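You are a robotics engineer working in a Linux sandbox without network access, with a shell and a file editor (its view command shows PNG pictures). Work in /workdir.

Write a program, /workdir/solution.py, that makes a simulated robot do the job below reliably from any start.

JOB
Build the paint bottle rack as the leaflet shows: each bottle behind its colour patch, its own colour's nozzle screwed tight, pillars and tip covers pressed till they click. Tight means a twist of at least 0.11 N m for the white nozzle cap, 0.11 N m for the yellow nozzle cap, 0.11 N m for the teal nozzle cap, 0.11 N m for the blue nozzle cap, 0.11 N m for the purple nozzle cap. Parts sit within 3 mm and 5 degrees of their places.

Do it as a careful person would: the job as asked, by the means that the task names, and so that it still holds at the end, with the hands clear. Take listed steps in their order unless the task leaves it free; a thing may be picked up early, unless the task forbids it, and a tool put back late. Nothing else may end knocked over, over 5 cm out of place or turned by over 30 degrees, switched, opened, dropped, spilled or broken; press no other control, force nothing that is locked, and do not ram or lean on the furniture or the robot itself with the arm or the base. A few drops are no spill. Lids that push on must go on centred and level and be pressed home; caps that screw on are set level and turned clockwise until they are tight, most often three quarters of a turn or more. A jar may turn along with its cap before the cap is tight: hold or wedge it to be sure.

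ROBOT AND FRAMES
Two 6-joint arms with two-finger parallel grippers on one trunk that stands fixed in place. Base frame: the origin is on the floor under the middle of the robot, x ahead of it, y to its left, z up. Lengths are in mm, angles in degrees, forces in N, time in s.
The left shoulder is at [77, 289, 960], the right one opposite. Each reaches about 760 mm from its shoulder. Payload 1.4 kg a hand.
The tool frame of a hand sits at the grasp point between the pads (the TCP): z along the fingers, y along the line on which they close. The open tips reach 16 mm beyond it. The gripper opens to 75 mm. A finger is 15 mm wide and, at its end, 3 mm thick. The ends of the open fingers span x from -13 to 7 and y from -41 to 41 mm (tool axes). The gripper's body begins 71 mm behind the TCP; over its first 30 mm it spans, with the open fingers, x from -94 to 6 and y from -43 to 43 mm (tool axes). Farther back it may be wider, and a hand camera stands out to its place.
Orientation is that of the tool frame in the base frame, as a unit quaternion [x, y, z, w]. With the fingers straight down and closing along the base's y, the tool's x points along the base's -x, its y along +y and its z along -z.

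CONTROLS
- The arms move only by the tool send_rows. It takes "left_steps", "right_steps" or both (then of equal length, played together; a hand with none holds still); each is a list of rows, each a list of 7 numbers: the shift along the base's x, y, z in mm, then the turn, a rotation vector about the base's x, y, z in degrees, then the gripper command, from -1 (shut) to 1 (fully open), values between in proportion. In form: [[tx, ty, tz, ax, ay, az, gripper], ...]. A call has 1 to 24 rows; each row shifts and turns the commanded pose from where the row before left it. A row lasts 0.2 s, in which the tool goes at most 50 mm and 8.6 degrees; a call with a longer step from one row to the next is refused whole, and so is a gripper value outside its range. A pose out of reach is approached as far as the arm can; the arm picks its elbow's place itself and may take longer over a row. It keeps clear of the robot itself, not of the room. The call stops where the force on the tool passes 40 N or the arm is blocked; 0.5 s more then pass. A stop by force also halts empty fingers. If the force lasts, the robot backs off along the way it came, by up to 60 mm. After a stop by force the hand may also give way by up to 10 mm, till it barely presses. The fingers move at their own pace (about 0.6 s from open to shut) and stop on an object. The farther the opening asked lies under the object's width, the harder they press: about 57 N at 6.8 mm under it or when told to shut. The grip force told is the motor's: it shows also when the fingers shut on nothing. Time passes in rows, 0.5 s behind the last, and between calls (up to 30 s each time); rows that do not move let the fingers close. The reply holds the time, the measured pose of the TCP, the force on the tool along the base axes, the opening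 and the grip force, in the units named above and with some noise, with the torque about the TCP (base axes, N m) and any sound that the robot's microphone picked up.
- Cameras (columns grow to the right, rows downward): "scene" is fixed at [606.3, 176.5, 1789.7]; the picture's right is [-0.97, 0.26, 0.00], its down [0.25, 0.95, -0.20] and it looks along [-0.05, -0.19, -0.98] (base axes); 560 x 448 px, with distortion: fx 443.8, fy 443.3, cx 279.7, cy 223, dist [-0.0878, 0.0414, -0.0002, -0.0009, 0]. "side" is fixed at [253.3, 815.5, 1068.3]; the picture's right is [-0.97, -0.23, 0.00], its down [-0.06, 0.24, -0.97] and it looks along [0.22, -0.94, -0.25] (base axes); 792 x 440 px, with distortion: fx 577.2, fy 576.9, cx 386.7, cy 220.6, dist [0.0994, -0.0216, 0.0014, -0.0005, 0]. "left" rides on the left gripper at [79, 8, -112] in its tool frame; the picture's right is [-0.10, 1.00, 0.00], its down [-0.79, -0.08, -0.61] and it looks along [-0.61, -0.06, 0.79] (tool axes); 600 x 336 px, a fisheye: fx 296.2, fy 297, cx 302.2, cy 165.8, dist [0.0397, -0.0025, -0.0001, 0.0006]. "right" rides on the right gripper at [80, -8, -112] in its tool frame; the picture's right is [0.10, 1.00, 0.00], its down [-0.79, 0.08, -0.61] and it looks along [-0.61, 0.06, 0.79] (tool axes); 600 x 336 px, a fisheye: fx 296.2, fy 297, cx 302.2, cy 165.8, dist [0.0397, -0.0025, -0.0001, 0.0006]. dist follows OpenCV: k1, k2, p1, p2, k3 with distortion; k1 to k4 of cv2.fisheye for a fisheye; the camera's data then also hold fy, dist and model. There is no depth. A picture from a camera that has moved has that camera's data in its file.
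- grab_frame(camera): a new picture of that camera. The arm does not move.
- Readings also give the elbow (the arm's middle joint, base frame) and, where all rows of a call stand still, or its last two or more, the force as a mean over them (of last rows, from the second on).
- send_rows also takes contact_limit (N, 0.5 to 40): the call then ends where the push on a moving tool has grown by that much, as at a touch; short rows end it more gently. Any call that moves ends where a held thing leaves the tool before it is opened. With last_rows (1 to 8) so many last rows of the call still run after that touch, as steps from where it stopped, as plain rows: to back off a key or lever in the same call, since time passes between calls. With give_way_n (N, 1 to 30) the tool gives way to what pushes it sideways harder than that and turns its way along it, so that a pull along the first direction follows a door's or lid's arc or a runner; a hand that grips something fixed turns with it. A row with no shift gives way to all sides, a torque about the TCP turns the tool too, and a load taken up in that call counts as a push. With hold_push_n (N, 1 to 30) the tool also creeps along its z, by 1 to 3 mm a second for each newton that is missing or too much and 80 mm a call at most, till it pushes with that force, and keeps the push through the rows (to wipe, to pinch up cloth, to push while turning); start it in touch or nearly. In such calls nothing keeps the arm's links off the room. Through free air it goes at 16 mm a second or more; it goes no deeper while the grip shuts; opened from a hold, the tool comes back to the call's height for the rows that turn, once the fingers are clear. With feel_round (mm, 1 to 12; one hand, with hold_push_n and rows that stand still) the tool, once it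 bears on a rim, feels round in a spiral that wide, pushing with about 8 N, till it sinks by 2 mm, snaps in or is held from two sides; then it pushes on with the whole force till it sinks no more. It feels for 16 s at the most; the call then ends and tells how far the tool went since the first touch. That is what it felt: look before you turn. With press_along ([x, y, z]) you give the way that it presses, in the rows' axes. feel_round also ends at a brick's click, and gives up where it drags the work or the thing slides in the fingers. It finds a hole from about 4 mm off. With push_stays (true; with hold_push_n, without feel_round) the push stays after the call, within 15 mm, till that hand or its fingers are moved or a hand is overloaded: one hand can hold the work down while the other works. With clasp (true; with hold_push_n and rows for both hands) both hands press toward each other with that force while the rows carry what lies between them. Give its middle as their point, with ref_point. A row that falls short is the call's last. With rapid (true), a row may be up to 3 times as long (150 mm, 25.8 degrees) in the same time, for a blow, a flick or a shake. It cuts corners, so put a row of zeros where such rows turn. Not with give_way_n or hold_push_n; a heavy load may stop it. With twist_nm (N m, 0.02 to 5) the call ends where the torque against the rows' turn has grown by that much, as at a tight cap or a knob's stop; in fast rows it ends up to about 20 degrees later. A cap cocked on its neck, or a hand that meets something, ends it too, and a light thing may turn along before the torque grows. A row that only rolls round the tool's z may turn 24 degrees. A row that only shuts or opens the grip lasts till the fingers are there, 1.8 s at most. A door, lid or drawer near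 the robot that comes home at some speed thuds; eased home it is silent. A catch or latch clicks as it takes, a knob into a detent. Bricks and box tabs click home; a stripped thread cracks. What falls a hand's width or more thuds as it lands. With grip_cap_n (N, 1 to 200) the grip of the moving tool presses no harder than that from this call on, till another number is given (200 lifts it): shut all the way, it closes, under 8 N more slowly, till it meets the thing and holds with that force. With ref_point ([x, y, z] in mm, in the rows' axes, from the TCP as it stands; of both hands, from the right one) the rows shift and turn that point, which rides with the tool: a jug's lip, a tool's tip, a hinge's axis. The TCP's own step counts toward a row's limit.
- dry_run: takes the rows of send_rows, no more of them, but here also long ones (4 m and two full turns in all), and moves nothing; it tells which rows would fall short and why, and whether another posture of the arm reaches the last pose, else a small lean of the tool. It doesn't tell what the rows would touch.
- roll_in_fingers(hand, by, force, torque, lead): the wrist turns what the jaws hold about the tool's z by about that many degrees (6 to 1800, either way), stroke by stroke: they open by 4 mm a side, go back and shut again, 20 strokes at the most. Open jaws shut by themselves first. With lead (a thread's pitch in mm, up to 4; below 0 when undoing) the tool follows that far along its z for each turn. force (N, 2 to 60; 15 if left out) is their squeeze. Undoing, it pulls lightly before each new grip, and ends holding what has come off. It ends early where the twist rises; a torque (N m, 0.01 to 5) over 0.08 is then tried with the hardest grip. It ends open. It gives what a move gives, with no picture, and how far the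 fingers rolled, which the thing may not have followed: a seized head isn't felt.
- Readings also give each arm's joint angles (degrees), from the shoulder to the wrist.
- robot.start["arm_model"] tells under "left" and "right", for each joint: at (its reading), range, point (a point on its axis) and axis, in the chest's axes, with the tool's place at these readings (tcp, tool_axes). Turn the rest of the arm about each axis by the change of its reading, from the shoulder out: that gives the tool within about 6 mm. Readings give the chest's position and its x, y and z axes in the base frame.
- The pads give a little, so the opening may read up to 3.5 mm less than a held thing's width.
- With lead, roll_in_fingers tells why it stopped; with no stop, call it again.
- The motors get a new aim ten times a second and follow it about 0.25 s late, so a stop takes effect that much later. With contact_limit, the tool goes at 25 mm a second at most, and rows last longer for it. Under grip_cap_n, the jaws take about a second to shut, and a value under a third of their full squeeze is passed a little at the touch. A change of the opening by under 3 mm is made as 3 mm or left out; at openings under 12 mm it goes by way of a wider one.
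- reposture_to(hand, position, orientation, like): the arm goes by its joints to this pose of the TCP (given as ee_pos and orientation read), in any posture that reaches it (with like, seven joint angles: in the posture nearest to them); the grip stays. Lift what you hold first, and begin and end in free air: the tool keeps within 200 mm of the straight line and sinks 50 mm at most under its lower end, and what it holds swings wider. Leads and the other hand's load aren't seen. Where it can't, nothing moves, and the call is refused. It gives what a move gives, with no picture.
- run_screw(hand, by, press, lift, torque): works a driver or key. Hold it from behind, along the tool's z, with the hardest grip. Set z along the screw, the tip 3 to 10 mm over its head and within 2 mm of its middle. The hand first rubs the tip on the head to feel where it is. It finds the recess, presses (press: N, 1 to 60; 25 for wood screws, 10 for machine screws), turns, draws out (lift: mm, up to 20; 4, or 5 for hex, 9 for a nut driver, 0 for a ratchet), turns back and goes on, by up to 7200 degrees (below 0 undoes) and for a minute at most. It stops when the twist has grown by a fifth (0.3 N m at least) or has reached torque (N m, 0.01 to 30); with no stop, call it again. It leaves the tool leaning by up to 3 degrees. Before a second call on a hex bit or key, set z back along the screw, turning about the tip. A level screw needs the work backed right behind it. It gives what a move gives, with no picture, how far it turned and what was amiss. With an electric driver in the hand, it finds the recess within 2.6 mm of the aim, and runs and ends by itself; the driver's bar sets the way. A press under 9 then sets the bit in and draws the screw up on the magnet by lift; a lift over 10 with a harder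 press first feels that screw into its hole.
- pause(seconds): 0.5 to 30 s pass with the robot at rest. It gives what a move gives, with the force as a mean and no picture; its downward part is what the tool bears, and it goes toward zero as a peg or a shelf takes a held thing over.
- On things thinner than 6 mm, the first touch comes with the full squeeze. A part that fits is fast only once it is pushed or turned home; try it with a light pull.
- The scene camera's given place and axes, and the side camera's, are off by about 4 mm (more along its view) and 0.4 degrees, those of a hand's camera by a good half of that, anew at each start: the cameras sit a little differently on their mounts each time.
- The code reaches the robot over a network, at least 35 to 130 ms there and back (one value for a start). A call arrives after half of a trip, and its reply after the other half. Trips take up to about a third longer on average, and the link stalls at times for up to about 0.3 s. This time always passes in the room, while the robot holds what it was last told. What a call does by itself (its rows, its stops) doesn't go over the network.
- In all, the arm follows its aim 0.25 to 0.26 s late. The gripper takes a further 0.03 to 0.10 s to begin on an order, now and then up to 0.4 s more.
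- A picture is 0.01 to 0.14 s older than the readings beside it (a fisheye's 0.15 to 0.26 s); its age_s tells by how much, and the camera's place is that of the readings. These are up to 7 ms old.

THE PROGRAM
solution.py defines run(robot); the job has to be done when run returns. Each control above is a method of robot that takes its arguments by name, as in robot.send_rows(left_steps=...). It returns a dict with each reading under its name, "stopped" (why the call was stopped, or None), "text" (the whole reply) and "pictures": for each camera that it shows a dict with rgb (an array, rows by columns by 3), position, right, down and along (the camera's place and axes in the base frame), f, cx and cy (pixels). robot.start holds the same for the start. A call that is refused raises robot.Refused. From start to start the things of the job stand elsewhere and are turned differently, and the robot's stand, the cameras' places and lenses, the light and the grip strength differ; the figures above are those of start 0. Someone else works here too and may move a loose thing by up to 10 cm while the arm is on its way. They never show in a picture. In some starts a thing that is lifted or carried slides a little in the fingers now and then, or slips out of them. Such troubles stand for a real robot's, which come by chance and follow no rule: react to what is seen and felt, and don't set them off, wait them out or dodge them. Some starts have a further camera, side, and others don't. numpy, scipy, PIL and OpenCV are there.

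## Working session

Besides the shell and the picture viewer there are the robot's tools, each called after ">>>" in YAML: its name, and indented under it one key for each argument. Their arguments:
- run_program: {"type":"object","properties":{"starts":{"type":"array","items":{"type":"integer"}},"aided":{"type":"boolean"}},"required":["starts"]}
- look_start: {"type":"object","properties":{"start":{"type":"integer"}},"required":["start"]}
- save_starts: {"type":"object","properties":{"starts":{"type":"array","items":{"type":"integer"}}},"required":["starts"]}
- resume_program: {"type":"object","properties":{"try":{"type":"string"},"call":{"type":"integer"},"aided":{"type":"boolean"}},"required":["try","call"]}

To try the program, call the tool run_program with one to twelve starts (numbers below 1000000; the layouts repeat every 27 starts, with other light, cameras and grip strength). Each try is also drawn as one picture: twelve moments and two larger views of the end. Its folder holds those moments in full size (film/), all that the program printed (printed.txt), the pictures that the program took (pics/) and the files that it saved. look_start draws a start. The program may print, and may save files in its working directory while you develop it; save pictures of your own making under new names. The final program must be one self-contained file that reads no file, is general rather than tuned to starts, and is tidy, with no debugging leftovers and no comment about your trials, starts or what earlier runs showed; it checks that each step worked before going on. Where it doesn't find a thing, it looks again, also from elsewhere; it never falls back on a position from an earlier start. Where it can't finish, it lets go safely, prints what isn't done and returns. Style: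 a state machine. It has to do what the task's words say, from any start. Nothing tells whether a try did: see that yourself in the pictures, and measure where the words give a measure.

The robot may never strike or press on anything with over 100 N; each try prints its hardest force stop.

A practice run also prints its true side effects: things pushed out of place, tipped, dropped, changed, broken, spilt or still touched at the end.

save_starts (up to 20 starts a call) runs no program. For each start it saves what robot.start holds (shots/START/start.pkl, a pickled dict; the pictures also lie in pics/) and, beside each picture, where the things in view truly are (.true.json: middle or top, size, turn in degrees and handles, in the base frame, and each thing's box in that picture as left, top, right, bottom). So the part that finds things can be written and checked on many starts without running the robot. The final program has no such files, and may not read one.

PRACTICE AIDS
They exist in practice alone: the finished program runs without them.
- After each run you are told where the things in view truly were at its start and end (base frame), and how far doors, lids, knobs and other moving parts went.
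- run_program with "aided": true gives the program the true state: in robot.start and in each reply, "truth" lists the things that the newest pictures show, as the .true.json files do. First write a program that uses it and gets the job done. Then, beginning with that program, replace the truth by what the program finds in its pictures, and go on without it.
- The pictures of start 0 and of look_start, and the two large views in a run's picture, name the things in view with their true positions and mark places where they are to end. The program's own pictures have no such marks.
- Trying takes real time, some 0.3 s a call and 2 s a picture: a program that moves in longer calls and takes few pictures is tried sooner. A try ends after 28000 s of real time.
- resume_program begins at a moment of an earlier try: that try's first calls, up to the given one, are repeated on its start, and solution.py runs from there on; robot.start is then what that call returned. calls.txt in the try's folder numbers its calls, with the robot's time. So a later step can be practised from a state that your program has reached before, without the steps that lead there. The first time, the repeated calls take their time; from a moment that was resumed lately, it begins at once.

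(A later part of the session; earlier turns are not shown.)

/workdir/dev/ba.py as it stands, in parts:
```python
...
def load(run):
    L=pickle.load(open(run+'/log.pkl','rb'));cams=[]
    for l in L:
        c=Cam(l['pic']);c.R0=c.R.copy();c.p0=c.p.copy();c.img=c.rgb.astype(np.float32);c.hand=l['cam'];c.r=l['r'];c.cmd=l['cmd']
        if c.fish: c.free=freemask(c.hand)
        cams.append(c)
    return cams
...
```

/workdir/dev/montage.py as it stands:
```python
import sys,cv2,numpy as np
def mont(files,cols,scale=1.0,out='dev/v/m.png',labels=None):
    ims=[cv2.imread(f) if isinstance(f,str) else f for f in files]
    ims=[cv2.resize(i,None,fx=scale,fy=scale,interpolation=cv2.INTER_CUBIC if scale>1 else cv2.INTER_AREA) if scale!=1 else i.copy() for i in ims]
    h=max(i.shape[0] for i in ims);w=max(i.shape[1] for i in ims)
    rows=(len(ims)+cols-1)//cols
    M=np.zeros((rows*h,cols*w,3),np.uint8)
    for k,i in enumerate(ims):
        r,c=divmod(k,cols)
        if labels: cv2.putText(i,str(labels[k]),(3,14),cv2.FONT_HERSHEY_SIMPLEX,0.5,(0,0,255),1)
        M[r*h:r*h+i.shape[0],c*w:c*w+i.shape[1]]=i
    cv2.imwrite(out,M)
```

```bash
cd /workdir/dev/src; cat g_table.py h_plans.py j_hands.py
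```

```text
TIP = np.array([1.25, 0.0, 11.0])
PITCH_STEP = 7.5


class Kind:
    """A sort of part: its size, and the ways to hold it as poses of the tool in the part's frame.

    A way to hold has a pitch (the hand's lean when the part stands), the height of the fingertips on
    the part, and the depth by which they reach past its axis. Fitting asks for a pitch in a certain range.
    """

    def __init__(self, name, shape, radius, length, pitches, heights, depths, fitting, spins, slack, rise, squeeze, weight, lifts=(0,)):
        self.name, self.shape, self.radius, self.length = name, shape, radius, length
        self.spins, self.slack, self.rise = np.arange(0, 360, spins), slack, rise
        self.squeeze, self.weight = squeeze, weight
        self.is_round = spins < 90
        grid = np.meshgrid(np.arange(pitches[0], pitches[1] + 1, PITCH_STEP), heights, depths, lifts, indexing="ij")
        self.per_pitch = grid[0][0].size
        self.pitch, height, depth, side = (g.ravel() for g in grid)
        R = hand_rotation(0, self.pitch)
        self.tools = Pose(np.stack([depth * np.sign(self.pitch + 0.1), side, height], -1) - R @ TIP, R)
        self.hold_cost = 0.1 * abs(height - heights[0]) + 0.3 * abs(depth - depths[0])
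        low, best, high = fitting
        self.fitting_cost = np.where((low <= self.pitch) & (self.pitch <= high), ((self.pitch - best) / 12) ** 2, np.inf)

    def lowest(self, pose):
        """The height of the lowest point of such a part."""
        return pose(self.shape("white").ridges[:, :3] if self.is_round else np.zeros((1, 3)))[:, 2].min()

    def resting(self, x, y, yaw, tilt):
        """The pose of such a part on the table, standing (tilt 0), lying (90) or on its head (180)."""
        R = about(2, yaw) @ about(1, tilt)
        height = self.radius if tilt == 90 else self.length / 2
        return Pose([x, y, TABLE + height] - R[:, 2] * self.length / 2, R)


PILLAR = Kind("pillar", pillar_shape, 8.85, 53.8, (-135, 142), (23, 29), (3.5, 0), (22, 42, 60), 15, 18, 30, 200, 0.1)
DECK = Kind("deck", deck_shape, 8.7, 8.0, (0, 60), (9.5,), (0,), (7, 35, 60), 180, 20, 35, 200, 0.5, (-30, 30))
BOTTLE = Kind("bottle", bottle_shape, 20.0, 108.8, (0, 75), (68, 73), (0, -6), (15, 45, 70), 90, 14, 62, 30, 1.0)
CAP = Kind("cap", cap_shape, 15.3, 42.5, (-135, 142), (8.5,), (3.5, 0), (37, 55, 75), 15, 16, 30, 200, 0.05)
COVER = Kind("cover", cover_shape, 6.7, 19.2, (-135, 142), (10,), (1.5, -0.5, -2), (30, 48, 75), 15, 18, 30, 200, 0.0)


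class Thing:
    """One part: where it is, and whether it has been fitted."""

    def __init__(self, kind, colour, pose):
        self.kind, self.colour, self.pose = kind, colour, pose
        self.shape = kind.shape(colour)
        self.fitted = False

    def __str__(self):
        return self.kind.name if self.kind in (PILLAR, DECK) else f"{self.colour} {self.kind.name}"

    @property
    def centre(self):
        return self.pose(UP * self.kind.length / 2)

    @property
    def tilt(self):
        return 90 * round(angle_between(self.pose.R[:, 2], UP) / 90)

    def solids(self, pose=None):
        return [solid.at(pose or self.pose) for solid in self.shape.solids]

    def balls(self):
        """Points that stand for the part in checks of clearance, in its own frame."""
        points = self.shape.ridges[:, :3]
        points = np.vstack([points, points * [1, 1, 0]])
        return np.c_[points[::1 + len(points) // 50], np.zeros(len(points[::1 + len(points) // 50]))]


class Table:
    """Everything known about the table: the base, the parts, and what else is in the way."""

    def __init__(self, base):
        self.base, self.base_shape = base, base_shape()
        self.things, self.known_ground = [], []
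        leaflet = base @ Pose([62, 10, TABLE - BASE_TOP], about(1, 30))
        self.fixtures = [box(0, 25, -215, 215, 0, 275).at(leaflet), box(-200, 140, -420, 420, 0, 900)]

    def of(self, kind, colour=None):
        return [thing for thing in self.things if thing.kind is kind and colour in (None, thing.colour)]

    def solids(self, *without):
        solids = [solid.at(self.base) for solid in self.base_shape.solids] + self.fixtures
        return solids + [solid for thing in self.things if thing not in without for solid in thing.solids()]

    def free_spots(self, thing):
        """Clear places among those where parts have stood, the roomiest first."""
        hull = cv2.convexHull(np.float32(self.known_ground))
        grid = np.mgrid[200:700:15, -420:420:15].reshape(2, -1).T.astype(float)
        grid = grid[[cv2.pointPolygonTest(hull, tuple(point), True) > 10 for point in grid]]
        points = np.c_[grid, np.full(len(grid), TABLE + 10)]
        room = gaps(points[:, None], np.zeros(1), self.solids(thing), 60.0)
        distance = np.min([np.linalg.norm(grid - shoulder(hand)[:2], axis=1) for hand in SIDE], 0)
        score = np.where(room > 28 + thing.kind.radius / 2, room - 0.1 * abs(distance - 400) - 0.04 * abs(grid[:, 1]), -np.inf)
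        while score.max() > -np.inf:
            spot = grid[score.argmax()]
            score[np.linalg.norm(grid - spot, axis=1) < 70] = -np.inf
            yield spot
HOVER = 45.0
LEG_COST = 7.0


def clearance(hand, q, tools, opening, solids, load=None, finger_worth=3):
    """Room round the hand, its load and the forearm for an array of tool poses.

    Close to a part that has just been seen, the room round the fingers counts several times over.
    """
    solids = [s for s in solids if s.distance(tools.p).min() < 330]
    fingers, body = finger_balls(opening), body_balls(hand)
    if load is not None:
        fingers = np.vstack([fingers, load])
    groups = [(*link_balls(hand, q), 1), (tools(body[:, :3]), body[:, 3] + 4, 1), (tools(fingers[:, :3]), fingers[:, 3], finger_worth)]
    room = np.min([worth * ((points[..., 2] - radii).min(-1) - TABLE) for points, radii, worth in groups], 0)
    for points, radii, worth in groups:
        free = room > 0
        room[free] = np.minimum(room[free], worth * gaps(points[free], radii, solids, 30.0 / worth))
    return room


def paced(hand, a, b):
    """Joint readings from a to b, one to a row, with a gentle start and end."""
    tools = forward(hand, np.linspace(a, b, 6))
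    steps = np.array([tools[i].to(tools[i + 1]) for i in range(5)])
    rows = max(5 * np.linalg.norm(steps[:, :3], axis=1).max() / 42, 5 * np.linalg.norm(steps[:, 3:], axis=1).max() / 7.8)
    count = int(rows + 2)
    speeds = np.minimum(np.minimum(np.arange(count) + 1, count - np.arange(count)) * 0.45, 1)
    return a + np.outer(speeds.cumsum() / speeds.sum(), b - a)


def route(arm, goal, opening, solids, load=None):
    """Joint readings along a short and free way to a pose of the tool."""
    def stations(pose):
        inward = unit((shoulder(arm.hand) - pose.p) * [1, 1, 0])
        shifts = [up * UP + back * inward for up, back in ((40, 0), (80, 10), (130, 40), (180, 100), (20, 70), (90, 110))]
        return [[]] + [[q] for q in (arm.joints(pose.shifted(shift)) for shift in shifts) if freedom(q) > 1]

    def slack(path):
        path = np.vstack([arm.q, path])
        path = np.vstack([np.linspace(a, b, 3)[:2] for a, b in zip(path, path[1:])] + [path[-1]])
        tools = arm.seen @ Pose(*arm.model.tools(path))
        room = clearance(arm.hand, path, tools, opening, solids, load, 1)
        ends = [0.7 * room[i] - 1 + 0.2 * np.linalg.norm(tools.p - tools.p[i], axis=1) for i in (0, -1)]
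        return (room - np.minimum(24, np.minimum(*ends))).min()

    end = arm.joints(goal)
    if joint_margin(end) < 1:
        raise Trouble("out of reach")
    high = arm.joints(Pose(shoulder(arm.hand) + [300, -60 * SIDE[arm.hand], 40], hand_rotation(0, 30)))
    ways = [[arm.q] + a + via + b + [end] for a in stations(arm.pose) for via in ([], [high]) for b in stations(goal)]
    paths = sorted((np.vstack([paced(arm.hand, a, b) for a, b in zip(way, way[1:])]) for way in ways), key=len)
    best, best_slack = None, -8.0
    for path in paths:
        found = slack(path)
        if found > best_slack:
            best, best_slack = path, found
        if found >= 0:
            break
    if best is None:
        raise Trouble("no free way")
    return best


def pose_costs(arm, tools, opening, solids, rise, least_freedom=3.0):
    """Cost of each of an array of tool poses that are reached from above; infinite where one is not possible."""
    q = arm.model.joints(tools)
    free = np.minimum(freedom(q), freedom(arm.model.joints(tools.shifted(rise * UP))))
    costs, room = np.full(len(q), np.inf), np.full(len(q), 30.0)
    usable = free > least_freedom
    for height in (0, rise / 2, rise):
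        if usable.any():
            found = clearance(arm.hand, q[usable], tools[usable].shifted(height * UP), opening, solids)
            room[usable] = np.minimum(room[usable], found)
            usable &= room > 4
    costs[usable] = (12 / room[usable]) ** 2 + 10 / free[usable] + ((q[usable, 4] - 90) / 45) ** 2 + (q[usable, 5] / 120) ** 2
    return costs


class Options:
    """For each way to hold a part that rests in a pose: the best pose of one arm's tool, and its cost."""

    def __init__(self, arm, kind, pose, solids, fitting=False):
        spins = kind.spins if abs(pose.R[2, 2]) > 0.7 else level_spins(pose)
        frames = pose @ spin(spins)
        tools = Pose(frames.p[:, None], frames.R[:, None]) @ kind.tools
        flat = Pose(tools.p.reshape(-1, 3), tools.R.reshape(-1, 3, 3))
        extra = kind.fitting_cost if fitting else kind.hold_cost
        wanted = np.tile(np.isfinite(extra), len(spins))
        opening = 2 * kind.radius + kind.slack * (0.5 if fitting else 1)
        costs = np.full(len(wanted), np.inf)
        costs[wanted] = pose_costs(arm, flat[wanted], opening, solids, kind.rise if fitting else HOVER, 7.0 if fitting else 3.0)
        if fitting:
            costs += ((arm.model.joints(flat)[:, 4] - 90) / 25) ** 2
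        costs = costs.reshape(len(spins), -1) + extra
        self.costs = costs.min(0)
        self.tools = tools[costs.argmin(0), np.arange(costs.shape[1])]

    def allow_tipping(self, kind):
        """Let the part be set down one step of pitch off level, from where it tips into place."""
        costs, tools = self.costs.copy(), self.tools[np.arange(len(self.costs))]
        for shift in (-kind.per_pitch, kind.per_pitch):
            other = np.clip(np.arange(len(costs)) + shift, 0, len(costs) - 1)
            better = self.costs[other] + 2.5 < costs
            costs[better] = self.costs[other][better] + 2.5
            tools.p[better], tools.R[better] = self.tools.p[other][better], self.tools.R[other][better]
        tipping = copy.copy(self)
        tipping.costs, tipping.tools = costs, tools
        return tipping


def level_spins(pose):
    """The two turns about a lying part's axis that make the fingers close level."""
    return np.degrees(np.arctan2(pose.R[2, 1], pose.R[2, 0])) + np.array([0.0, 180.0])


class Leg:
    """One carry: the arm, its tool's pose where it takes the part and where it lets go, and the part's pose there."""

    def __init__(self, arm, take, give, goal, is_last, cost):
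        self.arm, self.take, self.give, self.goal, self.is_last, self.cost = arm, take, give, goal, is_last, cost


class Stop:
    """A pose in which a part rests on its way, with each arm's options there and the best leg onward."""

    def __init__(self, arms, kind, pose, solids, is_last=False):
        self.pose, self.is_last = pose, is_last
        self.take = {arm: Options(arm, kind, pose, solids, is_last) for arm in arms}
        tips = kind.is_round and not is_last
        self.give = {arm: options.allow_tipping(kind) if tips else options for arm, options in self.take.items()}
        self.leg, self.cost = None, 0.0 if is_last else np.inf

    def consider(self, other):
        for arm, options in self.take.items():
            costs = options.costs + other.give[arm].costs + other.cost + LEG_COST
            hold = costs.argmin()
            if costs[hold] < self.cost:
                self.cost = costs[hold]
                self.leg = Leg(arm, options.tools[hold], other.give[arm].tools[hold], other.pose, other.is_last, self.cost)


def plan_leg(arms, table, thing, goals, solids):
    """The next leg of the cheapest way from where a part rests to one of the goals, by up to two stops on the table."""
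    kind = thing.kind
    start = Stop(arms, kind, thing.pose, solids)
    if not any(np.isfinite(options.costs).any() for options in start.take.values()):
        return None
    ends = [Stop(arms, kind, goal, solids, True) for goal in goals]
    stops = []
    for end in ends:
        start.consider(end)
    for count, spot in enumerate(table.free_spots(thing)):
        if start.cost < 2 * LEG_COST + 5 + 5 * count or count == 8 or kind is DECK:
            break
        poses = [kind.resting(*spot, yaw, 0) for yaw in ([0] if kind.is_round else range(0, 90, 15))]
        poses += [kind.resting(*spot, yaw, 90) for yaw in range(0, 360, 30) if kind.is_round]
        stops += [Stop(arms, kind, pose, solids) for pose in poses]
        for others in (ends, stops):
            for stop, other in itertools.product(stops, others):
                stop.consider(other)
        for stop in stops:
            start.consider(stop)
    return start.leg
class Hands:
    """Looking, travelling, taking and setting down: what both arms do for every part."""

    def __init__(self, robot):
        self.robot = robot
        self.arms = [Arm(robot, hand) for hand in SIDE]
        self.table = None
        self.thing = self.held = None

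    def other(self, arm):
        return self.arms[1 - self.arms.index(arm)]

    def travel(self, arm, goal, carrying=False):
        solids = self.table.solids(*[self.thing] * carrying) + self.other(arm).solids()
        load = None
        if carrying:
            load = self.thing.balls()
            load[:, :3] = self.held(load[:, :3])
        if np.linalg.norm(goal.p - arm.pose.p) > 120:
            arm.seen = Pose()
        if arm.follow(route(arm, goal, arm.opening, solids, load), rest=2):
            raise Trouble("stopped on the way")

    def park(self, arm):
        side = SIDE[arm.hand]
        goal = Pose([250, 410 * side, 1020], hand_rotation(25 * side, 15))
        if np.linalg.norm(arm.pose.p - goal.p) > 40:
            self.travel(arm, goal)

    def look(self, arm):
        picture = self.robot.grab_frame(camera=arm.hand)["pictures"][arm.hand]
        view = View(picture, arm.model, arm.play, arm.opening + (arm.grip == -1))
        view.correction = view.pose.inv() @ arm.seen @ view.pose
        return view

    def shift_view(self, arm, view, change):
        """Correct where the arm and its picture are taken to be."""
        arm.seen = change @ arm.seen
        view.correction = view.correction @ view.pose.inv() @ change @ view.pose

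    def hiding(self, arm, *without):
        """The solids that may hide things from an arm's camera."""
        if self.held is None:
            return self.table.solids(*without)
        return self.table.solids(self.thing, *without) + self.thing.solids(arm.pose @ self.held)

    def anchor(self, arm, view):
        """Find the camera's true place from the rack's edges in its picture."""
        table = self.table
        marks = [(table.base_shape, table.base, self.hiding(arm)[len(table.base_shape.solids):])]
        marks += [(deck.shape, deck.pose, self.hiding(arm, deck)) for deck in table.of(DECK) if deck.fitted]
        fit = fit_camera(view, marks)
        if fit.count > 30 and fit.support > 0.55:
            self.shift_view(arm, view, fit.camera @ view.pose.inv())
        return fit

    def refit(self, arm, view, thing, spread=4.0):
        """Measure a resting part anew; what its height seems to be off by is the arm's error."""
        fit = fit_resting(thing, [view], self.hiding(arm, thing), spread, 0.4 if thing.fitted else 1.5)
        if fit.count > 10 and fit.support > 0.3:
            thing.pose = fit.pose.shifted(-fit.x[3] * UP)
            self.shift_view(arm, view, Pose(-fit.x[3] * UP))
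            return fit
        raise Trouble(f"the {thing} is not where it was")

    def see_held(self, arm, view):
        fit = fit_held(self.thing, view, self.held)
        if fit.support < 0.1:
            raise Trouble(f"the {self.thing} does not sit in the fingers as it did")
        self.held = fit.pose
        return fit

    def take(self, thing, leg):
        arm, kind = leg.arm, thing.kind
        hold = thing.pose.inv() @ leg.take
        self.park(self.other(arm))
        arm.grip = (2 * kind.radius + kind.slack) / 37.5 - 1
        self.travel(arm, leg.take.shifted(HOVER * UP))
        view = self.look(arm)
        self.anchor(arm, view)
        self.refit(arm, view, thing)
        goal = thing.pose @ hold
        arm.move(goal.shifted(12 * UP), step=12, rest=0)
        arm.line_up(Pose(TIP), goal @ Pose(TIP), [0.2, 0.2, 0.2], 10, 1.2)
        arm.lower(Pose(TIP), goal @ Pose(TIP), 0)
        before = arm.pose
        arm.set_opening(0, kind.squeeze)
        self.thing, self.held = thing, centred(before.inv() @ thing.pose, kind, hold)
        if abs(arm.opening + 1 - 2 * kind.radius) > 3:
            raise Trouble(f"the fingers did not close on the {thing}")
        arm.weight = kind.weight
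        arm.move(arm.pose.shifted(HOVER * UP), step=12, rest=2)
        self.see_held(arm, self.look(arm))

    def let_go(self, arm, rise=HOVER):
        thing = self.thing
        arm.weight = 0.0
        arm.relax()
        arm.set_opening(2 * thing.kind.radius + thing.kind.slack / 2, 200)
        self.thing = self.held = None
        arm.move(arm.pose.shifted(rise * UP), step=10, rest=2)

    def set_down(self, leg):
        """Put the held part on the table, to be taken again in another way."""
        arm, thing = leg.arm, self.thing
        middle = UP * thing.kind.length / 2
        part = Pose(R=leg.give.R) @ self.held
        error = swing(part.R[:, 2], leg.goal.R[:, 2])
        R = turn(np.clip(turn_of(error), -3, 3)) @ leg.give.R
        part = Pose(R=R) @ self.held
        goal = Pose(np.r_[(leg.goal(middle) - part(middle))[:2], TABLE - thing.kind.lowest(part)], R)
        self.travel(arm, goal.shifted(30 * UP), True)
        view = self.look(arm)
        self.anchor(arm, view)
        arm.move(goal.shifted(8 * UP), step=10, rest=0)
        arm.lower(Pose(), goal, 2)
        part = arm.pose @ self.held
        yaw = heading(part.R[:, 2] if leg.goal.R[2, 2] < 0.5 else part.R[:, 0])
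        thing.pose = thing.kind.resting(*part(middle)[:2], yaw, 90 * round(angle_between(leg.goal.R[:, 2], UP) / 90))
        self.let_go(arm)


def centred(held, kind, hold):
    """A part's pose in the tool once the fingers have closed on it and squared it up."""
    grip = (hold(TIP) * [0, 1, 1])
    if kind.is_round:
        R = swing(held.R[:, 2], held.R[:, 2] * [1, 0, 1])
    else:
        R = swing(held.R[:, 1], Y * np.sign(held.R[1, 1]))
    held = held.turned(R, held(grip))
    return held.shifted(-held(grip)[1] * Y)
```

```bash
cd /workdir/dev; cat exp.py exp2.py vis.py m.py c2.py
```

```text
import pickle,glob,time,numpy as np
for f in sorted(glob.glob('/workdir/dev/src/[a-y]_*.py')): exec(compile(open(f).read(),f,'exec'))
np.set_printoptions(precision=2,suppress=True,linewidth=200)
CAL,BASE=pickle.load(open('/workdir/dev/calib.pkl','rb'))
exec(open('/workdir/dev/vis.py').read())
def arms(robot,s):
    sys.stdout=open('log.txt','w',1)
    A={h:Arm(robot,h) for h in SIDE}
    for h in A: A[h].model.x=CAL[s,h];A[h].grip=float(np.clip(A[h].opening/37.5-1,-1,1)) if robot.start[h+'_finger_force']<3 else -1.
    b=BASE[s]
    return A,Pose([b[0],b[1],742.6],about(2,b[2]))
def jmove(a,goal,rest=1):
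    q=a.joints(goal);assert joint_margin(q)>0,q
    n=int(abs(q-a.q).max()/5)+1
    return a.follow([a.q+(q-a.q)*(i+1)/n for i in range(n)],rest)
def err(a,goal): return goal.to(a.pose)
def truth(a,name,near=None):
    L=[t for t in a.reply.get('truth',[]) if t['name']==name]
    if not L: return None
    return min(L,key=lambda t:np.linalg.norm(np.array(t['centre'])-(a.pose.p if near is None else near)))
def ts(a,name,near=None):
    t=truth(a,name,near)
    return t and '%s y%d t%d %s'%(np.array(t['centre']).astype(int),t['yaw'],t['tilt'],np.array(t['foot_top_z']).astype(int))
def show(a,tag,goal=None,name=None,dq=False):
    r=a.reply;h=a.hand
    print(tag,'' if goal is None else err(a,goal).round(1),(a.q-a.command).round(1) if dq else '','F',np.array(r.get(h+'_mean force',r[h+'_wrist_force'])).round(1),'M',r[h+'_moment'] if dq else '','w',a.opening,r[h+'_finger_force'],ts(a,name) if name else '',r['time_s'],extra(r) or '',flush=True)
def extra(r): return [l for l in r['text'].splitlines() if not l.startswith(('left','right','chest','time_s','stops so'))]
NV=[0]
def look(a):
    v=View(a.robot.grab_frame(camera=a.hand)['pictures'][a.hand],a.model,a.play,a.opening+(1 if a.grip<-.9 else 0))
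    raw=v.pose;v.correction=raw.inv()@a.seen@raw;v.items=[];v.found=[];return v
def save(v,tag):
    NV[0]+=1;cv2.imwrite('v%02d_%s.png'%(NV[0],tag),picture(v,v.items,found=v.found));pickle.dump({k:((x.p,x.R) if k=='correction' else x) for k,x in v.__dict__.items() if k not in('model','items','found','room')},open('v%02d.pkl'%NV[0],'wb'))
def see_base(a,v,B,sol,shape=base_shape()):
    f=camfit(v,shape,B,sol);v.items.append((shape,f.local));v.found+=f.found
    if f.count>30:
        v.correction=v.correction@v.pose.inv()@B@f.local.inv();a.seen=v.pose@(a.model.tool(v.q,v.play)@a.model.mount()).inv()
    return f
def see_held(a,v,shape,H,spread=(2,.3,2,.4,3,.4)):
    M=a.model.mount().inv();piv=np.array([0,0,4.]);pl=lambda x:H.turned(turn(x[3:]),piv).shifted(x[:3])
    f=Fit([(v,shape,[])],lambda x:[M@pl(x)],spread);f.H=pl(f.x);v.items.append((shape,M@f.H));v.found+=f.found;return f
def tsolids(T,B,skip=None):
    S=[box(-55.3,40.1,-177.5,177.5,-23,0).at(B)]
    for t in T:
        c=np.array(t['centre']);
        if skip is not None and np.linalg.norm(c-skip)<12: continue
        s=np.array(t['size']);S.append(Solid(Pose(c,about(2,t['yaw'])@about(1,t['tilt'])),s/2))
    return S
def hgap(a,poses,w,S):
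    b=np.vstack([finger_balls(w),body_balls(a.hand)])
    P=np.array([p(b[:,:3]) for p in poses])
    return np.minimum(gaps(P,b[:,3],S),(P[...,2]-b[:,3]).min(1)-720).round()
exec(open('/workdir/dev/exp.py').read())
_Fit=Fit
class Fit(_Fit):
    def __init__(s,sights,place,*a,**k):
        _Fit.__init__(s,sights,place,*a,**k)
        for (v,sh,_),l,f in zip(sights,place(s.x),s.found):
            if hasattr(v,'items'): v.items.append((sh,l));v.found.append(f)
def traced(cls,name,fmt):
    fn=getattr(cls,name)
    def w(self,*a,**k):
        r=fn(self,*a,**k);m=fmt(self,a,r)
        if m: print('   ',name,m)
        return r
    setattr(cls,name,w)
ff=lambda s,a,f:'%s n%d s%.2f d%s'%(f.x.round(1),f.count,f.support,f.doubt[:3].round(1))
for n in ('anchor','refit','see_held'): traced(Hands,n,ff)
traced(Arm,'line_up',lambda s,a,r:'%s %s t%.0f'%(r,s.miss(a[0],a[1])[0].round(1),s.reply['time_s']))
traced(Arm,'lower',lambda s,a,r:'%s'%(s.miss(a[0],a[1])[0].round(1)))
traced(Arm,'set_opening',lambda s,a,r:'%s -> %s %s'%(a,s.opening,s.reply[s.hand+'_finger_force']))
traced(Arm,'take',lambda s,a,r:extra(r))
LAST=[]
def flush_views():
    while LAST: save(LAST.pop(),'v')
_look=Hands.look
def _lk(self,arm):
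    flush_views();v=_look(self,arm);v.items=[];v.found=[];LAST.append(v);print('  look',NV[0]+1,'t%.0f'%arm.reply['time_s']);return v
Hands.look=_lk
def desc(R): 
    az=heading(-R[:,1])+90;z=R[:,2];return '%d/%d'%(wrap(az),np.degrees(np.arctan2(z@toward(az),-z[2])))
def setup(robot,s,state=None):
    sys.stdout=open('log.txt','w',1)
    H=Hands(robot)
    for a in H.arms: a.model.x=CAL[s,a.hand].copy();a.grip=float(np.clip(a.opening/37.5-1,-1,1))
    H.table=table_of(alltruth(s),base_for(s))
    if state:
        for t,(p,R,f) in zip(H.table.things,pickle.load(open(state,'rb'))): t.pose=Pose(p,R);t.fitted=f
    return H
def keep(H,name):
    pickle.dump([(t.pose.p,t.pose.R,t.fitted) for t in H.table.things],open(name+'.pkl','wb'));print('KEEP',name,H.robot.pause(seconds=.5)['time_s'])
def bring(H,things,goals):
    while True:
        legs=[(plan_leg(H.arms,H.table,t,goals(t),H.table.solids(t)),t) for t in things]
        leg,t=min([l for l in legs if l[0]],key=lambda l:l[0].cost);things=[t]
        print('LEG',t,leg.arm.hand,desc(leg.take.R),desc(leg.give.R),leg.is_last,round(leg.cost),leg.goal.p)
        H.take(t,leg)
        if leg.is_last: return leg
        H.set_down(leg)
def upright(part,goal,kind):
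    if kind.is_round: return Pose(goal.p,swing(part.R[:,2],UP)@part.R)
    per=kind.spins[1];return goal@spin(per*round(heading((goal.inv()@part).R[:,0])/per))
def hover(H,leg,contact,gap,W,target=None):
    a,t=leg.arm,H.thing
    goal=lambda:upright(leg.give@H.held,leg.goal,t.kind).shifted(contact*UP)
    H.travel(a,(goal()@H.held.inv()).shifted((gap+22)*UP),True)
    for k in range(2):
        if k==0: a.move((goal()@H.held.inv()).shifted((gap+2)*UP),step=8,rest=2)
        v=H.look(a);H.see_held(a,v);H.anchor(a,v)
        if target: off=target.pose.inv()(leg.goal.p);H.refit(a,v,target,1.5);leg.goal=Pose(target.pose(off),leg.goal.R)
        a.line_up(H.held,goal(),W,gap)
    return goal()
def press_home(H,a,seat,Fs=(3,7,11,14,17,20,23)):
    a.heard=''
    for F in Fs:
        st=a.press(seat@H.held.inv(),H.held.p,F,rest=2);print('  F',F,a.miss(H.held,seat)[0].round(1),a.reply[a.hand+'_mean force'] if a.hand+'_mean force' in a.reply else '')
        if st or a.heard: break
    a.relax()
def tru(robot,*names):
    r=robot.grab_frame(camera='scene');return [(u['centre'],u['yaw'],u['tilt'],u['foot_top_z']) for n in names for u in r['truth'] if u['name']==n]
import sys,json; sys.path.insert(0,'/workdir/dev')
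from montage import mont
def model_for(s,hand): m=ArmModel(hand);m.x=CAL[s,hand].copy();return m
def base_for(s): b=BASE[s];return Pose([b[0],b[1],742.6],about(2,b[2]))
def view_of(f,s,hand,opening=75,play=0):
    d=json.load(open(f+'.json'));d['rgb']=cv2.imread(f+'.png')[...,::-1].copy();return View(d,model_for(s,hand),play,opening)
def picture(v,items=(),box_=None,sc=2,mask=False,found=(),gamma=.75):
    x0,y0,w,h=box_ or (0,0,600,336)
    im=cv2.resize((255*(v.rgb[y0:y0+h,x0:x0+w,::-1]/255.)**gamma).astype(np.uint8),None,fx=sc,fy=sc,interpolation=cv2.INTER_CUBIC)
    def dots(uv,col,r=7):
        for u in (uv-[x0,y0]+.5)*sc-.5:
            if abs(u).max()<3000: cv2.circle(im,tuple((u*8).astype(int)),r,col,-1,cv2.LINE_AA,3)
    if mask:
        m=cv2.resize((v.room[y0:y0+h,x0:x0+w]>0).astype(np.uint8),None,fx=sc,fy=sc,interpolation=cv2.INTER_NEAREST)
        im[(cv2.erode(m,np.ones((3,3)))!=m)]=(255,255,0)
    for f in found: dots(f[1],(0,255,0),9)
    for shape,local in items: dots(v.pixels(local(shape.edges(local.inv().p)[0])),(0,0,255))
    return im
import inspect
def camfit(v,shape,W,solids=(),spread=(3,3,3,1,1,1),reaches=(7,5,3,2,1.5)):
    L=v.pose.inv()@W;pl=lambda x:[L.turned(turn(x[3:]),np.zeros(3)).shifted(x[:3])]
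    f=Fit([(v,shape,solids)],pl,spread,reaches);f.local=pl(f.x)[0];f.place=pl;f.spread=np.array(spread,float);f.sights=[(v,shape,solids)];return f
def geo_normal(f,make,g):
    """Schur-reduced normal equations for geometry g from a finished fit f (needs f.place,f.spread,f.sights)."""
    def mis(x,pts): return np.concatenate([((v.pixels(l(p))-at)*n).sum(1) for (v,_,_),l,p,(_,at,n,_) in zip(f.sights,f.place(x),pts,f.found)])
    eyes=[l.inv().p for l in f.place(f.x)]
    def near(shape):
        out=[]
        for e,fo in zip(eyes,f.found):
            Q=shape.edges(e)[0];out.append(Q[np.linalg.norm(fo[0][:,None]-Q[None],axis=2).argmin(1)] if len(fo[0]) else fo[0])
        return out
    P=near(make(g));r=mis(f.x,P);Jx=np.stack([(mis(f.x+.01*e,P)-r)/.01 for e in np.eye(len(f.x))],1)
    Jg=np.stack([(mis(f.x,near(make(g+.002*e)))-r)/.002 for e in np.eye(len(g))],1);Jg[abs(Jg)>30]=0
    w=4/(1+(r/.4)**2);A=Jx.T@(w[:,None]*Jx)+np.diag(f.spread**-2);Bm=Jx.T@(w[:,None]*Jg);Ai=np.linalg.inv(A)
    bx=Jx.T@(w*r)+f.x/f.spread**2
    return Jg.T@(w[:,None]*Jg)-Bm.T@Ai@Bm,Jg.T@(w*r)-Bm.T@Ai@bx
def default(fn): return np.array(inspect.signature(fn).parameters['g'].default,float)
def logviews(run,s):
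    out=[]
    for l in pickle.load(open(run+'/log.pkl','rb')):
        if l['cam'] in SIDE: out.append(View(l['pic'],model_for(s,l['cam']),0,75))
    return out
def truth0(s): return json.load(open('/workdir/shots/%d/pics/000_scene.true.json'%s))['things']
def alltruth(s):
    T=[]
    for f in glob.glob('/workdir/shots/%d/pics/*.true.json'%s):
        for t in json.load(open(f))['things']:
            if not any(u['name']==t['name'] and u['centre']==t['centre'] for u in T): T.append(t)
    return T
KN={'pillar':'PILLAR','deck':'DECK','bottle':'BOTTLE','cap':'CAP','cover':'COVER'}
def thing_of(t):
    kind=globals()[KN[t['name'].split()[-1]]];c=t['centre']
    if kind is DECK: return Thing(kind,'wood',Pose([c[0],c[1],t['foot_top_z'][0]],about(2,wrap(t['yaw']+90,180))))
    return Thing(kind,'dark' if kind is PILLAR else t['name'].split()[0],kind.resting(c[0],c[1],t['yaw'],t['tilt']))
def table_of(T,B=None):
    things=[thing_of(t) for t in T];d=[t for t in things if t.kind is DECK][0]
    tb=Table(B or Pose([d.pose.p[0]+198,d.pose.p[1],BASE_TOP]));tb.things=things
    tb.fixtures+=[box(-42,42,y-12,y+12,-14,0).at(d.pose) for y in (-93,93)]+[box(-8,8,-100,100,-14,0).at(d.pose)];tb.known_ground=[t.centre[:2] for t in things]+[p[:2] for p in d.pose([[-29,170,0],[-29,-170,0]])];return tb
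import sys,glob;sys.path.insert(0,'/workdir/dev')
from montage import mont
import cv2
# usage: m.py cols scale run:n,n ... [crop=x,y,w,h]
F=[];L=[];crop=None
for a in sys.argv[3:]:
    if a.startswith('crop='): crop=[int(v) for v in a[5:].split(',')];continue
    r,ns=a.split(':')
    for n in ns.split(','):
        f=sorted(glob.glob('/workdir/runs/%s/v%02d_*.png'%(r.replace('_','_start'),int(n)))+glob.glob('/workdir/runs/%s/v%03d_*.jpg'%(r.replace('_','_start'),int(n))))[0];im=cv2.imread(f)
        if crop: im=im[crop[1]:crop[1]+crop[3],crop[0]:crop[0]+crop[2]]
        F.append(im);L.append(r+':'+n)
mont(F,int(sys.argv[1]),float(sys.argv[2]),'/workdir/dev/v/m.png',L)
exec(open('dev/exp.py').read())
class FA:
    def __init__(s,h): s.hand=h;s.model=ArmModel(h)
A=[FA(h) for h in SIDE]
V=len(sys.argv)<5
def desc(R): 
    z=R[:,2];az=heading(-R[:,1])+90;return '%d/%d'%(wrap(az),np.degrees(np.arctan2(z@toward(az),-z[2])))
for s in map(int,sys.argv[1:]):
    tb=table_of(alltruth(s));B=tb.base;t0=time.time();out=[]
    def why(t,g):
        S=tb.solids(t);v=t.centre[:2]-[60,-300]
        return '%s r%d/%s'%(B.inv()(t.centre)[:2].round(),np.linalg.norm(v),'%d'%wrap(heading(t.pose.R[:,2])-heading(v)) if t.tilt else 'U'),[int(np.isfinite(Options(a,t.kind,p,SS,f).costs).sum()) for p,f,SS in ((t.pose,False,S),(t.pose,False,[]),(g,True,S)) for a in A]
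    def do(ths,goals):
        best=None
        for th in ths:
            l=plan_leg(A,tb,th,goals(th),tb.solids(th))
            if l and (best is None or l.cost<best[0].cost): best=l,th
        if not best: out.append('FAIL %s'%[(str(t),why(t,goals(t)[0])) for t in ths]);th=ths[0];th.pose=goals(th)[0];th.fitted=True;return
        l,th=best;o='%s[%d]'%(th.colour[0]+th.kind.name[:3],l.cost)
        for k in range(5):
            o+=' %s%s>%s%s'%(l.arm.hand[0],desc(l.take.R),desc(l.give.R),'' if l.is_last else 'UL'[int(l.goal.R[2,2]<.5)]);th.pose=l.goal
            if l.is_last: break
            l=plan_leg(A,tb,th,goals(th),tb.solids(th))
        th.fitted=True;out.append(o if V else o.split()[0])
    loose=lambda k:[t for t in tb.of(k) if not t.fitted]
    for st in STUDS: do(sorted(loose(PILLAR),key=lambda t:abs(t.centre[1]-B(st)[1]))[:2],lambda t:[B@Pose(st)])
    do(loose(DECK),lambda t:[B@Pose([0,0,42])])
    while loose(BOTTLE): do(loose(BOTTLE),lambda t:[B@Pose([0,SLOTS[t.colour],0])])
    while loose(CAP): do(loose(CAP)[:1],lambda t:[B@Pose([0,SLOTS[t.colour],95])])
    while loose(COVER): do(loose(COVER)[:1],lambda t:[B@Pose([0,SLOTS[t.colour],121])])
    print(s,'%.0fs'%(time.time()-t0),' | '.join(out),flush=True)
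```

View /workdir/start0/pics/000_scene.png

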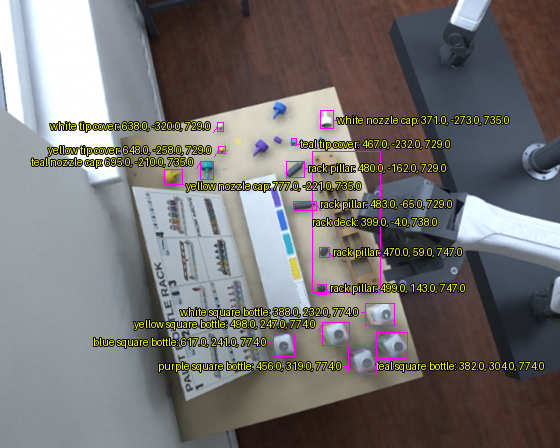

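```bash
cd /workdir; cat dev/montage.py; cat dev/ba.py | head -70; ls runs; python3 -c "
import json
for t in json.load(open('shots/0/pics/000_scene.true.json'))['things']: print(t)
" | cut -c1-260
```

```text
import sys,cv2,numpy as np
def mont(files,cols,scale=1.0,out='dev/v/m.png',labels=None):
    ims=[cv2.imread(f) if isinstance(f,str) else f for f in files]
    ims=[cv2.resize(i,None,fx=scale,fy=scale,interpolation=cv2.INTER_CUBIC if scale>1 else cv2.INTER_AREA) if scale!=1 else i.copy() for i in ims]
    h=max(i.shape[0] for i in ims);w=max(i.shape[1] for i in ims)
    rows=(len(ims)+cols-1)//cols
    M=np.zeros((rows*h,cols*w,3),np.uint8)
    for k,i in enumerate(ims):
        r,c=divmod(k,cols)
        if labels: cv2.putText(i,str(labels[k]),(3,14),cv2.FONT_HERSHEY_SIMPLEX,0.5,(0,0,255),1)
        M[r*h:r*h+i.shape[0],c*w:c*w+i.shape[1]]=i
    cv2.imwrite(out,M)
import sys,pickle,copy; sys.path.insert(0,'/workdir/dev')
from cam import *
from kin import *
from scipy.optimize import least_squares
from scipy.ndimage import map_coordinates,gaussian_filter
np.set_printoptions(precision=2,suppress=True,linewidth=170)
def rv(w): return Rotation.from_rotvec(np.radians(w)).as_matrix()
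HUE={'yellow':26,'teal':93,'blue':109,'purple':128}
def cmaps(rgb):
    hsv=cv2.cvtColor(cv2.GaussianBlur(rgb,(0,0),0.8),cv2.COLOR_RGB2HSV).astype(np.float32)
    h,s,v=hsv[...,0],hsv[...,1],hsv[...,2]
    M={k:((abs(h-x)<8.5)&(s>(140 if k=='yellow' else 95))&(v>70)).astype(np.float32) for k,x in HUE.items()}
    M['wood']=((h>6)&(h<18)&(s>62)&(s<150)&(v>95)).astype(np.float32)
    return M
def rect(c,hx,hy,z,n,skip=1.5):
    P=[];N=[]
    for (nx,ny,ha,hb) in((1,0,hx,hy),(-1,0,hx,hy),(0,1,hy,hx),(0,-1,hy,hx)):
        m=max(3,int(2*hb/n));t=np.linspace(-hb+skip,hb-skip,m)
        P.append(np.c_[c[0]+nx*ha+abs(ny)*t,c[1]+ny*ha+abs(nx)*t,np.full(m,z)]);N.append(np.tile([nx,ny,0.],(m,1)))
    return np.vstack(P),np.vstack(N)
# frames: x away from robot, y to left
G0=dict(dl=174,dw=29,sq=21,pitch=60,bz=738,px=-42,pl=26,pw=9,ppitch=60,bl=175,bf=-54,bb=34,py=0,hy=161,hx=18,hr=4.7)
def place(P,pose,z=0): return P@rz(pose[2]).T+[pose[0],pose[1],z]
def model(G,dpose,bpose,NS=G0):
    P=[];N=[];K=[]
    def add(c,hx,hy,c0,hx0,hy0,n,pose,z,k):
        p,nn=rect((0,0),hx0,hy0,0,n);p=p*[hx/hx0,hy/hy0,1]+[c[0],c[1],0]
        P.append(place(p,pose,z));N.append(nn@rz(pose[2]).T);K.append(np.full(len(p),k))
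    add((0,0),G['dw'],G['dl'],0,29,174,8,dpose,742,0)
    for i in range(-2,3): add((0,i*G['pitch']),G['sq'],G['sq'],0,21,21,7,dpose,742,1)
    for i in range(-2,2): add((G['px'],G['py']+i*G['ppitch']),G['pw'],G['pl'],0,9,26,4,bpose,G['bz'],2)
    add(((G['bf']+G['bb'])/2,0),(G['bb']-G['bf'])/2,G['bl'],0,44,175,8,bpose,G['bz'],3)
    a=np.arange(10)*np.pi/5;c=np.c_[np.cos(a),np.sin(a),0*a]
    for sx in(-1,1):
        for sy in(-1,1):
            P.append(place(c*G['hr']+[sx*G['hx'],sy*G['hy'],0],dpose,742));N.append(c@rz(dpose[2]).T);K.append(np.full(10,4))
    return np.vstack(P),np.vstack(N),np.concatenate(K)
def normals(cam,P,N):
    uv=cam.proj(P);T=np.cross([0,0,1.],N);t=cam.proj(P+.3*T)-uv;t/=np.linalg.norm(t,axis=1,keepdims=True)
    n=np.c_[-t[:,1],t[:,0]];d=((cam.proj(P+N)-uv)*n).sum(1);return uv,n*np.sign(d)[:,None],abs(d)
def profiles(img,uv,n,L,st=0.5):
    s=np.arange(-L,L+1e-6,st);out=0
    t=np.c_[-n[:,1],n[:,0]]
    for o in(-1.5,0,1.5):
        g=(uv[:,None]+s[None,:,None]*n[:,None]+o*t[:,None]).astype(np.float32)
        out=out+cv2.remap(img,g[...,0],g[...,1],cv2.INTER_CUBIC,borderMode=cv2.BORDER_REPLICATE)
    return s,out/3
def measure(cam,P,N,K,L):
    uv,n,sc=normals(cam,P,N)
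    img=cam.img
    s,pr=profiles(img,uv,n,L+1)
    g=pr[:,2:]-pr[:,:-2];s=s[1:-1];Y=g@[.3,.59,.11]
    faces=((cam.p-P)*N).sum(1)>0
    sat=pr.max(2)-pr.min(2);gs=sat[:,2:]-sat[:,:-2]
    e=np.where((K==2)[:,None],-g.min(2)*0+g.max(2)*.0+np.maximum(g[...,0],0)*.3+np.maximum(g[...,1],0)*.4+np.maximum(g[...,2],0)*.3,0)
    use=K==2
    # deck edges where a dark cut side shows next to the top
    dk=(K==0)&faces;e[dk]=-Y[dk];use|=dk
    dk=((K==1)|(K==4))&~faces;e[dk]=Y[dk];use|=dk
    dk=(K==0)&~faces;e[dk]=g[dk][...,2]-.5*g[dk][...,0];use|=dk
    dk=(K==3)&~faces;e[dk]=-g[dk][...,2];use|=dk
    dk=(K==3)&faces;e[dk]=-Y[dk];use|=dk
    w=e*np.exp(-.5*(s/(L*.9))**2)
    i=np.clip(w.argmax(1),1,len(s)-2);r=np.arange(len(P));a,b,c=e[r,i-1],e[r,i],e[r,i+1]
    off=s[i]+.5*np.clip((a-c)/(2*(a-2*b+c)-1e-6),-1,1)
    H,W=img.shape[:2]
    ok=use&(b>5)&(b>=a)&(b>=c)&(uv[:,0]>4)&(uv[:,0]<W-5)&(uv[:,1]>4)&(uv[:,1]<H-5)&(pr.max(2).min(1)>35)&(sc>0.25)
    if cam.fish: ok&=cam.free[np.clip(uv[:,1],0,H-1).astype(int),np.clip(uv[:,0],0,W-1).astype(int)]
    return np.nonzero(ok)[0],(uv+off[:,None]*n)[ok],n[ok]
def freemask(hand):
003_start3
005_start0
006_start0
007_start0
007_start3
007_start4
008_start0
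009_start0
010_start0
011_start0
012_start0
013_start0
013_start3
014_start0
015_start0
016_start0
016_start3
016_start4
017_start0
018_start0
019_start0
020_start0
021_start0
022_start0
023_start0
{'name': 'rack deck', 'centre': [399.0, -4.0, 738.0], 'size': [348.0, 58.0, 8.0], 'yaw': -87.0, 'tilt': 0, 'foot_top_z': [734.0, 742.0], 'box': [312, 151, 380, 292]}
{'name': 'white square bottle', 'centre': [388.0, 232.0, 774.0], 'size': [40.0, 40.0, 109.0], 'yaw': -173.0, 'tilt': 0, 'foot_top_z': [720.0, 829.0], 'box': [365, 303, 394, 325]}
{'name': 'yellow square bottle', 'centre': [498.0, 247.0, 774.0], 'size': [40.0, 40.0, 109.0], 'yaw': -83.0, 'tilt': 0, 'foot_top_z': [720.0, 829.0], 'box': [322, 322, 349, 345]}
{'name': 'teal square bottle', 'centre': [382.0, 304.0, 774.0], 'size': [40.0, 40.0, 109.0], 'yaw': -69.0, 'tilt': 0, 'foot_top_z': [720.0, 829.0], 'box': [376, 332, 407, 358]}
{'name': 'blue square bottle', 'centre': [617.0, 241.0, 774.0], 'size': [40.0, 40.0, 109.0], 'yaw': -90.0, 'tilt': 0, 'foot_top_z': [720.0, 829.0], 'box': [273, 333, 294, 356]}
{'name': 'purple square bottle', 'centre': [456.0, 319.0, 774.0], 'size': [40.0, 40.0, 109.0], 'yaw': -175.0, 'tilt': 0, 'foot_top_z': [720.0, 829.0], 'box': [348, 347, 376, 373]}
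{'name': 'rack pillar', 'centre': [499.0, 143.0, 747.0], 'size': [18.0, 18.0, 54.0], 'yaw': -108.0, 'tilt': 0, 'foot_top_z': [720.0, 774.0], 'box': [317, 284, 326, 294]}
{'name': 'rack pillar', 'centre': [470.0, 59.0, 747.0], 'size': [18.0, 18.0, 54.0], 'yaw': -108.0, 'tilt': 0, 'foot_top_z': [720.0, 774.0], 'box': [319, 247, 329, 257]}
{'name': 'rack pillar', 'centre': [483.0, -65.0, 729.0], 'size': [18.0, 18.0, 54.0], 'yaw': 173.0, 'tilt': 90, 'foot_top_z': [720.0, 738.0], 'box': [293, 201, 316, 210]}
{'name': 'rack pillar', 'centre': [480.0, -162.0, 729.0], 'size': [18.0, 18.0, 54.0], 'yaw': -154.0, 'tilt': 90, 'foot_top_z': [720.0, 738.0], 'box': [286, 161, 304, 177]}
{'name': 'white nozzle cap', 'centre': [371.0, -273.0, 735.0], 'size': [31.0, 31.0, 43.0], 'yaw': -102.0, 'tilt': 90, 'foot_top_z': [720.0, 751.0], 'box': [320, 110, 333, 128]}
{'name': 'white tip cover', 'centre': [638.0, -320.0, 729.0], 'size': [14.0, 14.0, 19.0], 'yaw': -123.0, 'tilt': 0, 'foot_top_z': [720.0, 739.0], 'box': [217, 122, 223, 131]}
{'name': 'yellow nozzle cap', 'centre': [777.0, -221.0, 735.0], 'size': [31.0, 31.0, 43.0], 'yaw': -168.0, 'tilt': 90, 'foot_top_z': [720.0, 751.0], 'box': [164, 169, 182, 184]}
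{'name': 'yellow tip cover', 'centre': [648.0, -258.0, 729.0], 'size': [14.0, 14.0, 19.0], 'yaw': -108.0, 'tilt': 0, 'foot_top_z': [720.0, 739.0], 'box': [218, 146, 225, 153]}
{'name': 'teal nozzle cap', 'centre': [695.0, -210.0, 735.0], 'size': [31.0, 31.0, 43.0], 'yaw': 81.0, 'tilt': 90, 'foot_top_z': [720.0, 751.0], 'box': [200, 161, 213, 179]}
{'name': 'teal tip cover', 'centre': [467.0, -232.0, 729.0], 'size': [14.0, 14.0, 19.0], 'yaw': -112.0, 'tilt': 0, 'foot_top_z': [720.0, 739.0], 'box': [291, 138, 296, 145]}
```

```bash
cd /workdir; cat > dev/d1.py <<'E'
import sys,json,cv2,numpy as np
sys.path.insert(0,'/workdir/dev')
from montage import mont
ims=[];L=[]
for s in list(range(0,28))+[54,1000]:
    im=cv2.imread('shots/%d/pics/000_scene.png'%s)
    T=[t for t in json.load(open('shots/%d/pics/000_scene.true.json'%s))['things'] if 'box' in t]
    b=np.array([t['box'] for t in T]);c=np.array([(b[:,0].min()+b[:,2].max())/2,(b[:,1].min()+b[:,3].max())/2])
    ims.append(cv2.getRectSubPix(im,(330,330),tuple(c)));L.append(s)
mont(ims,6,0.8,'dev/v/m.png',L)
E
python3 dev/d1.py
```

```text
(no output)
```

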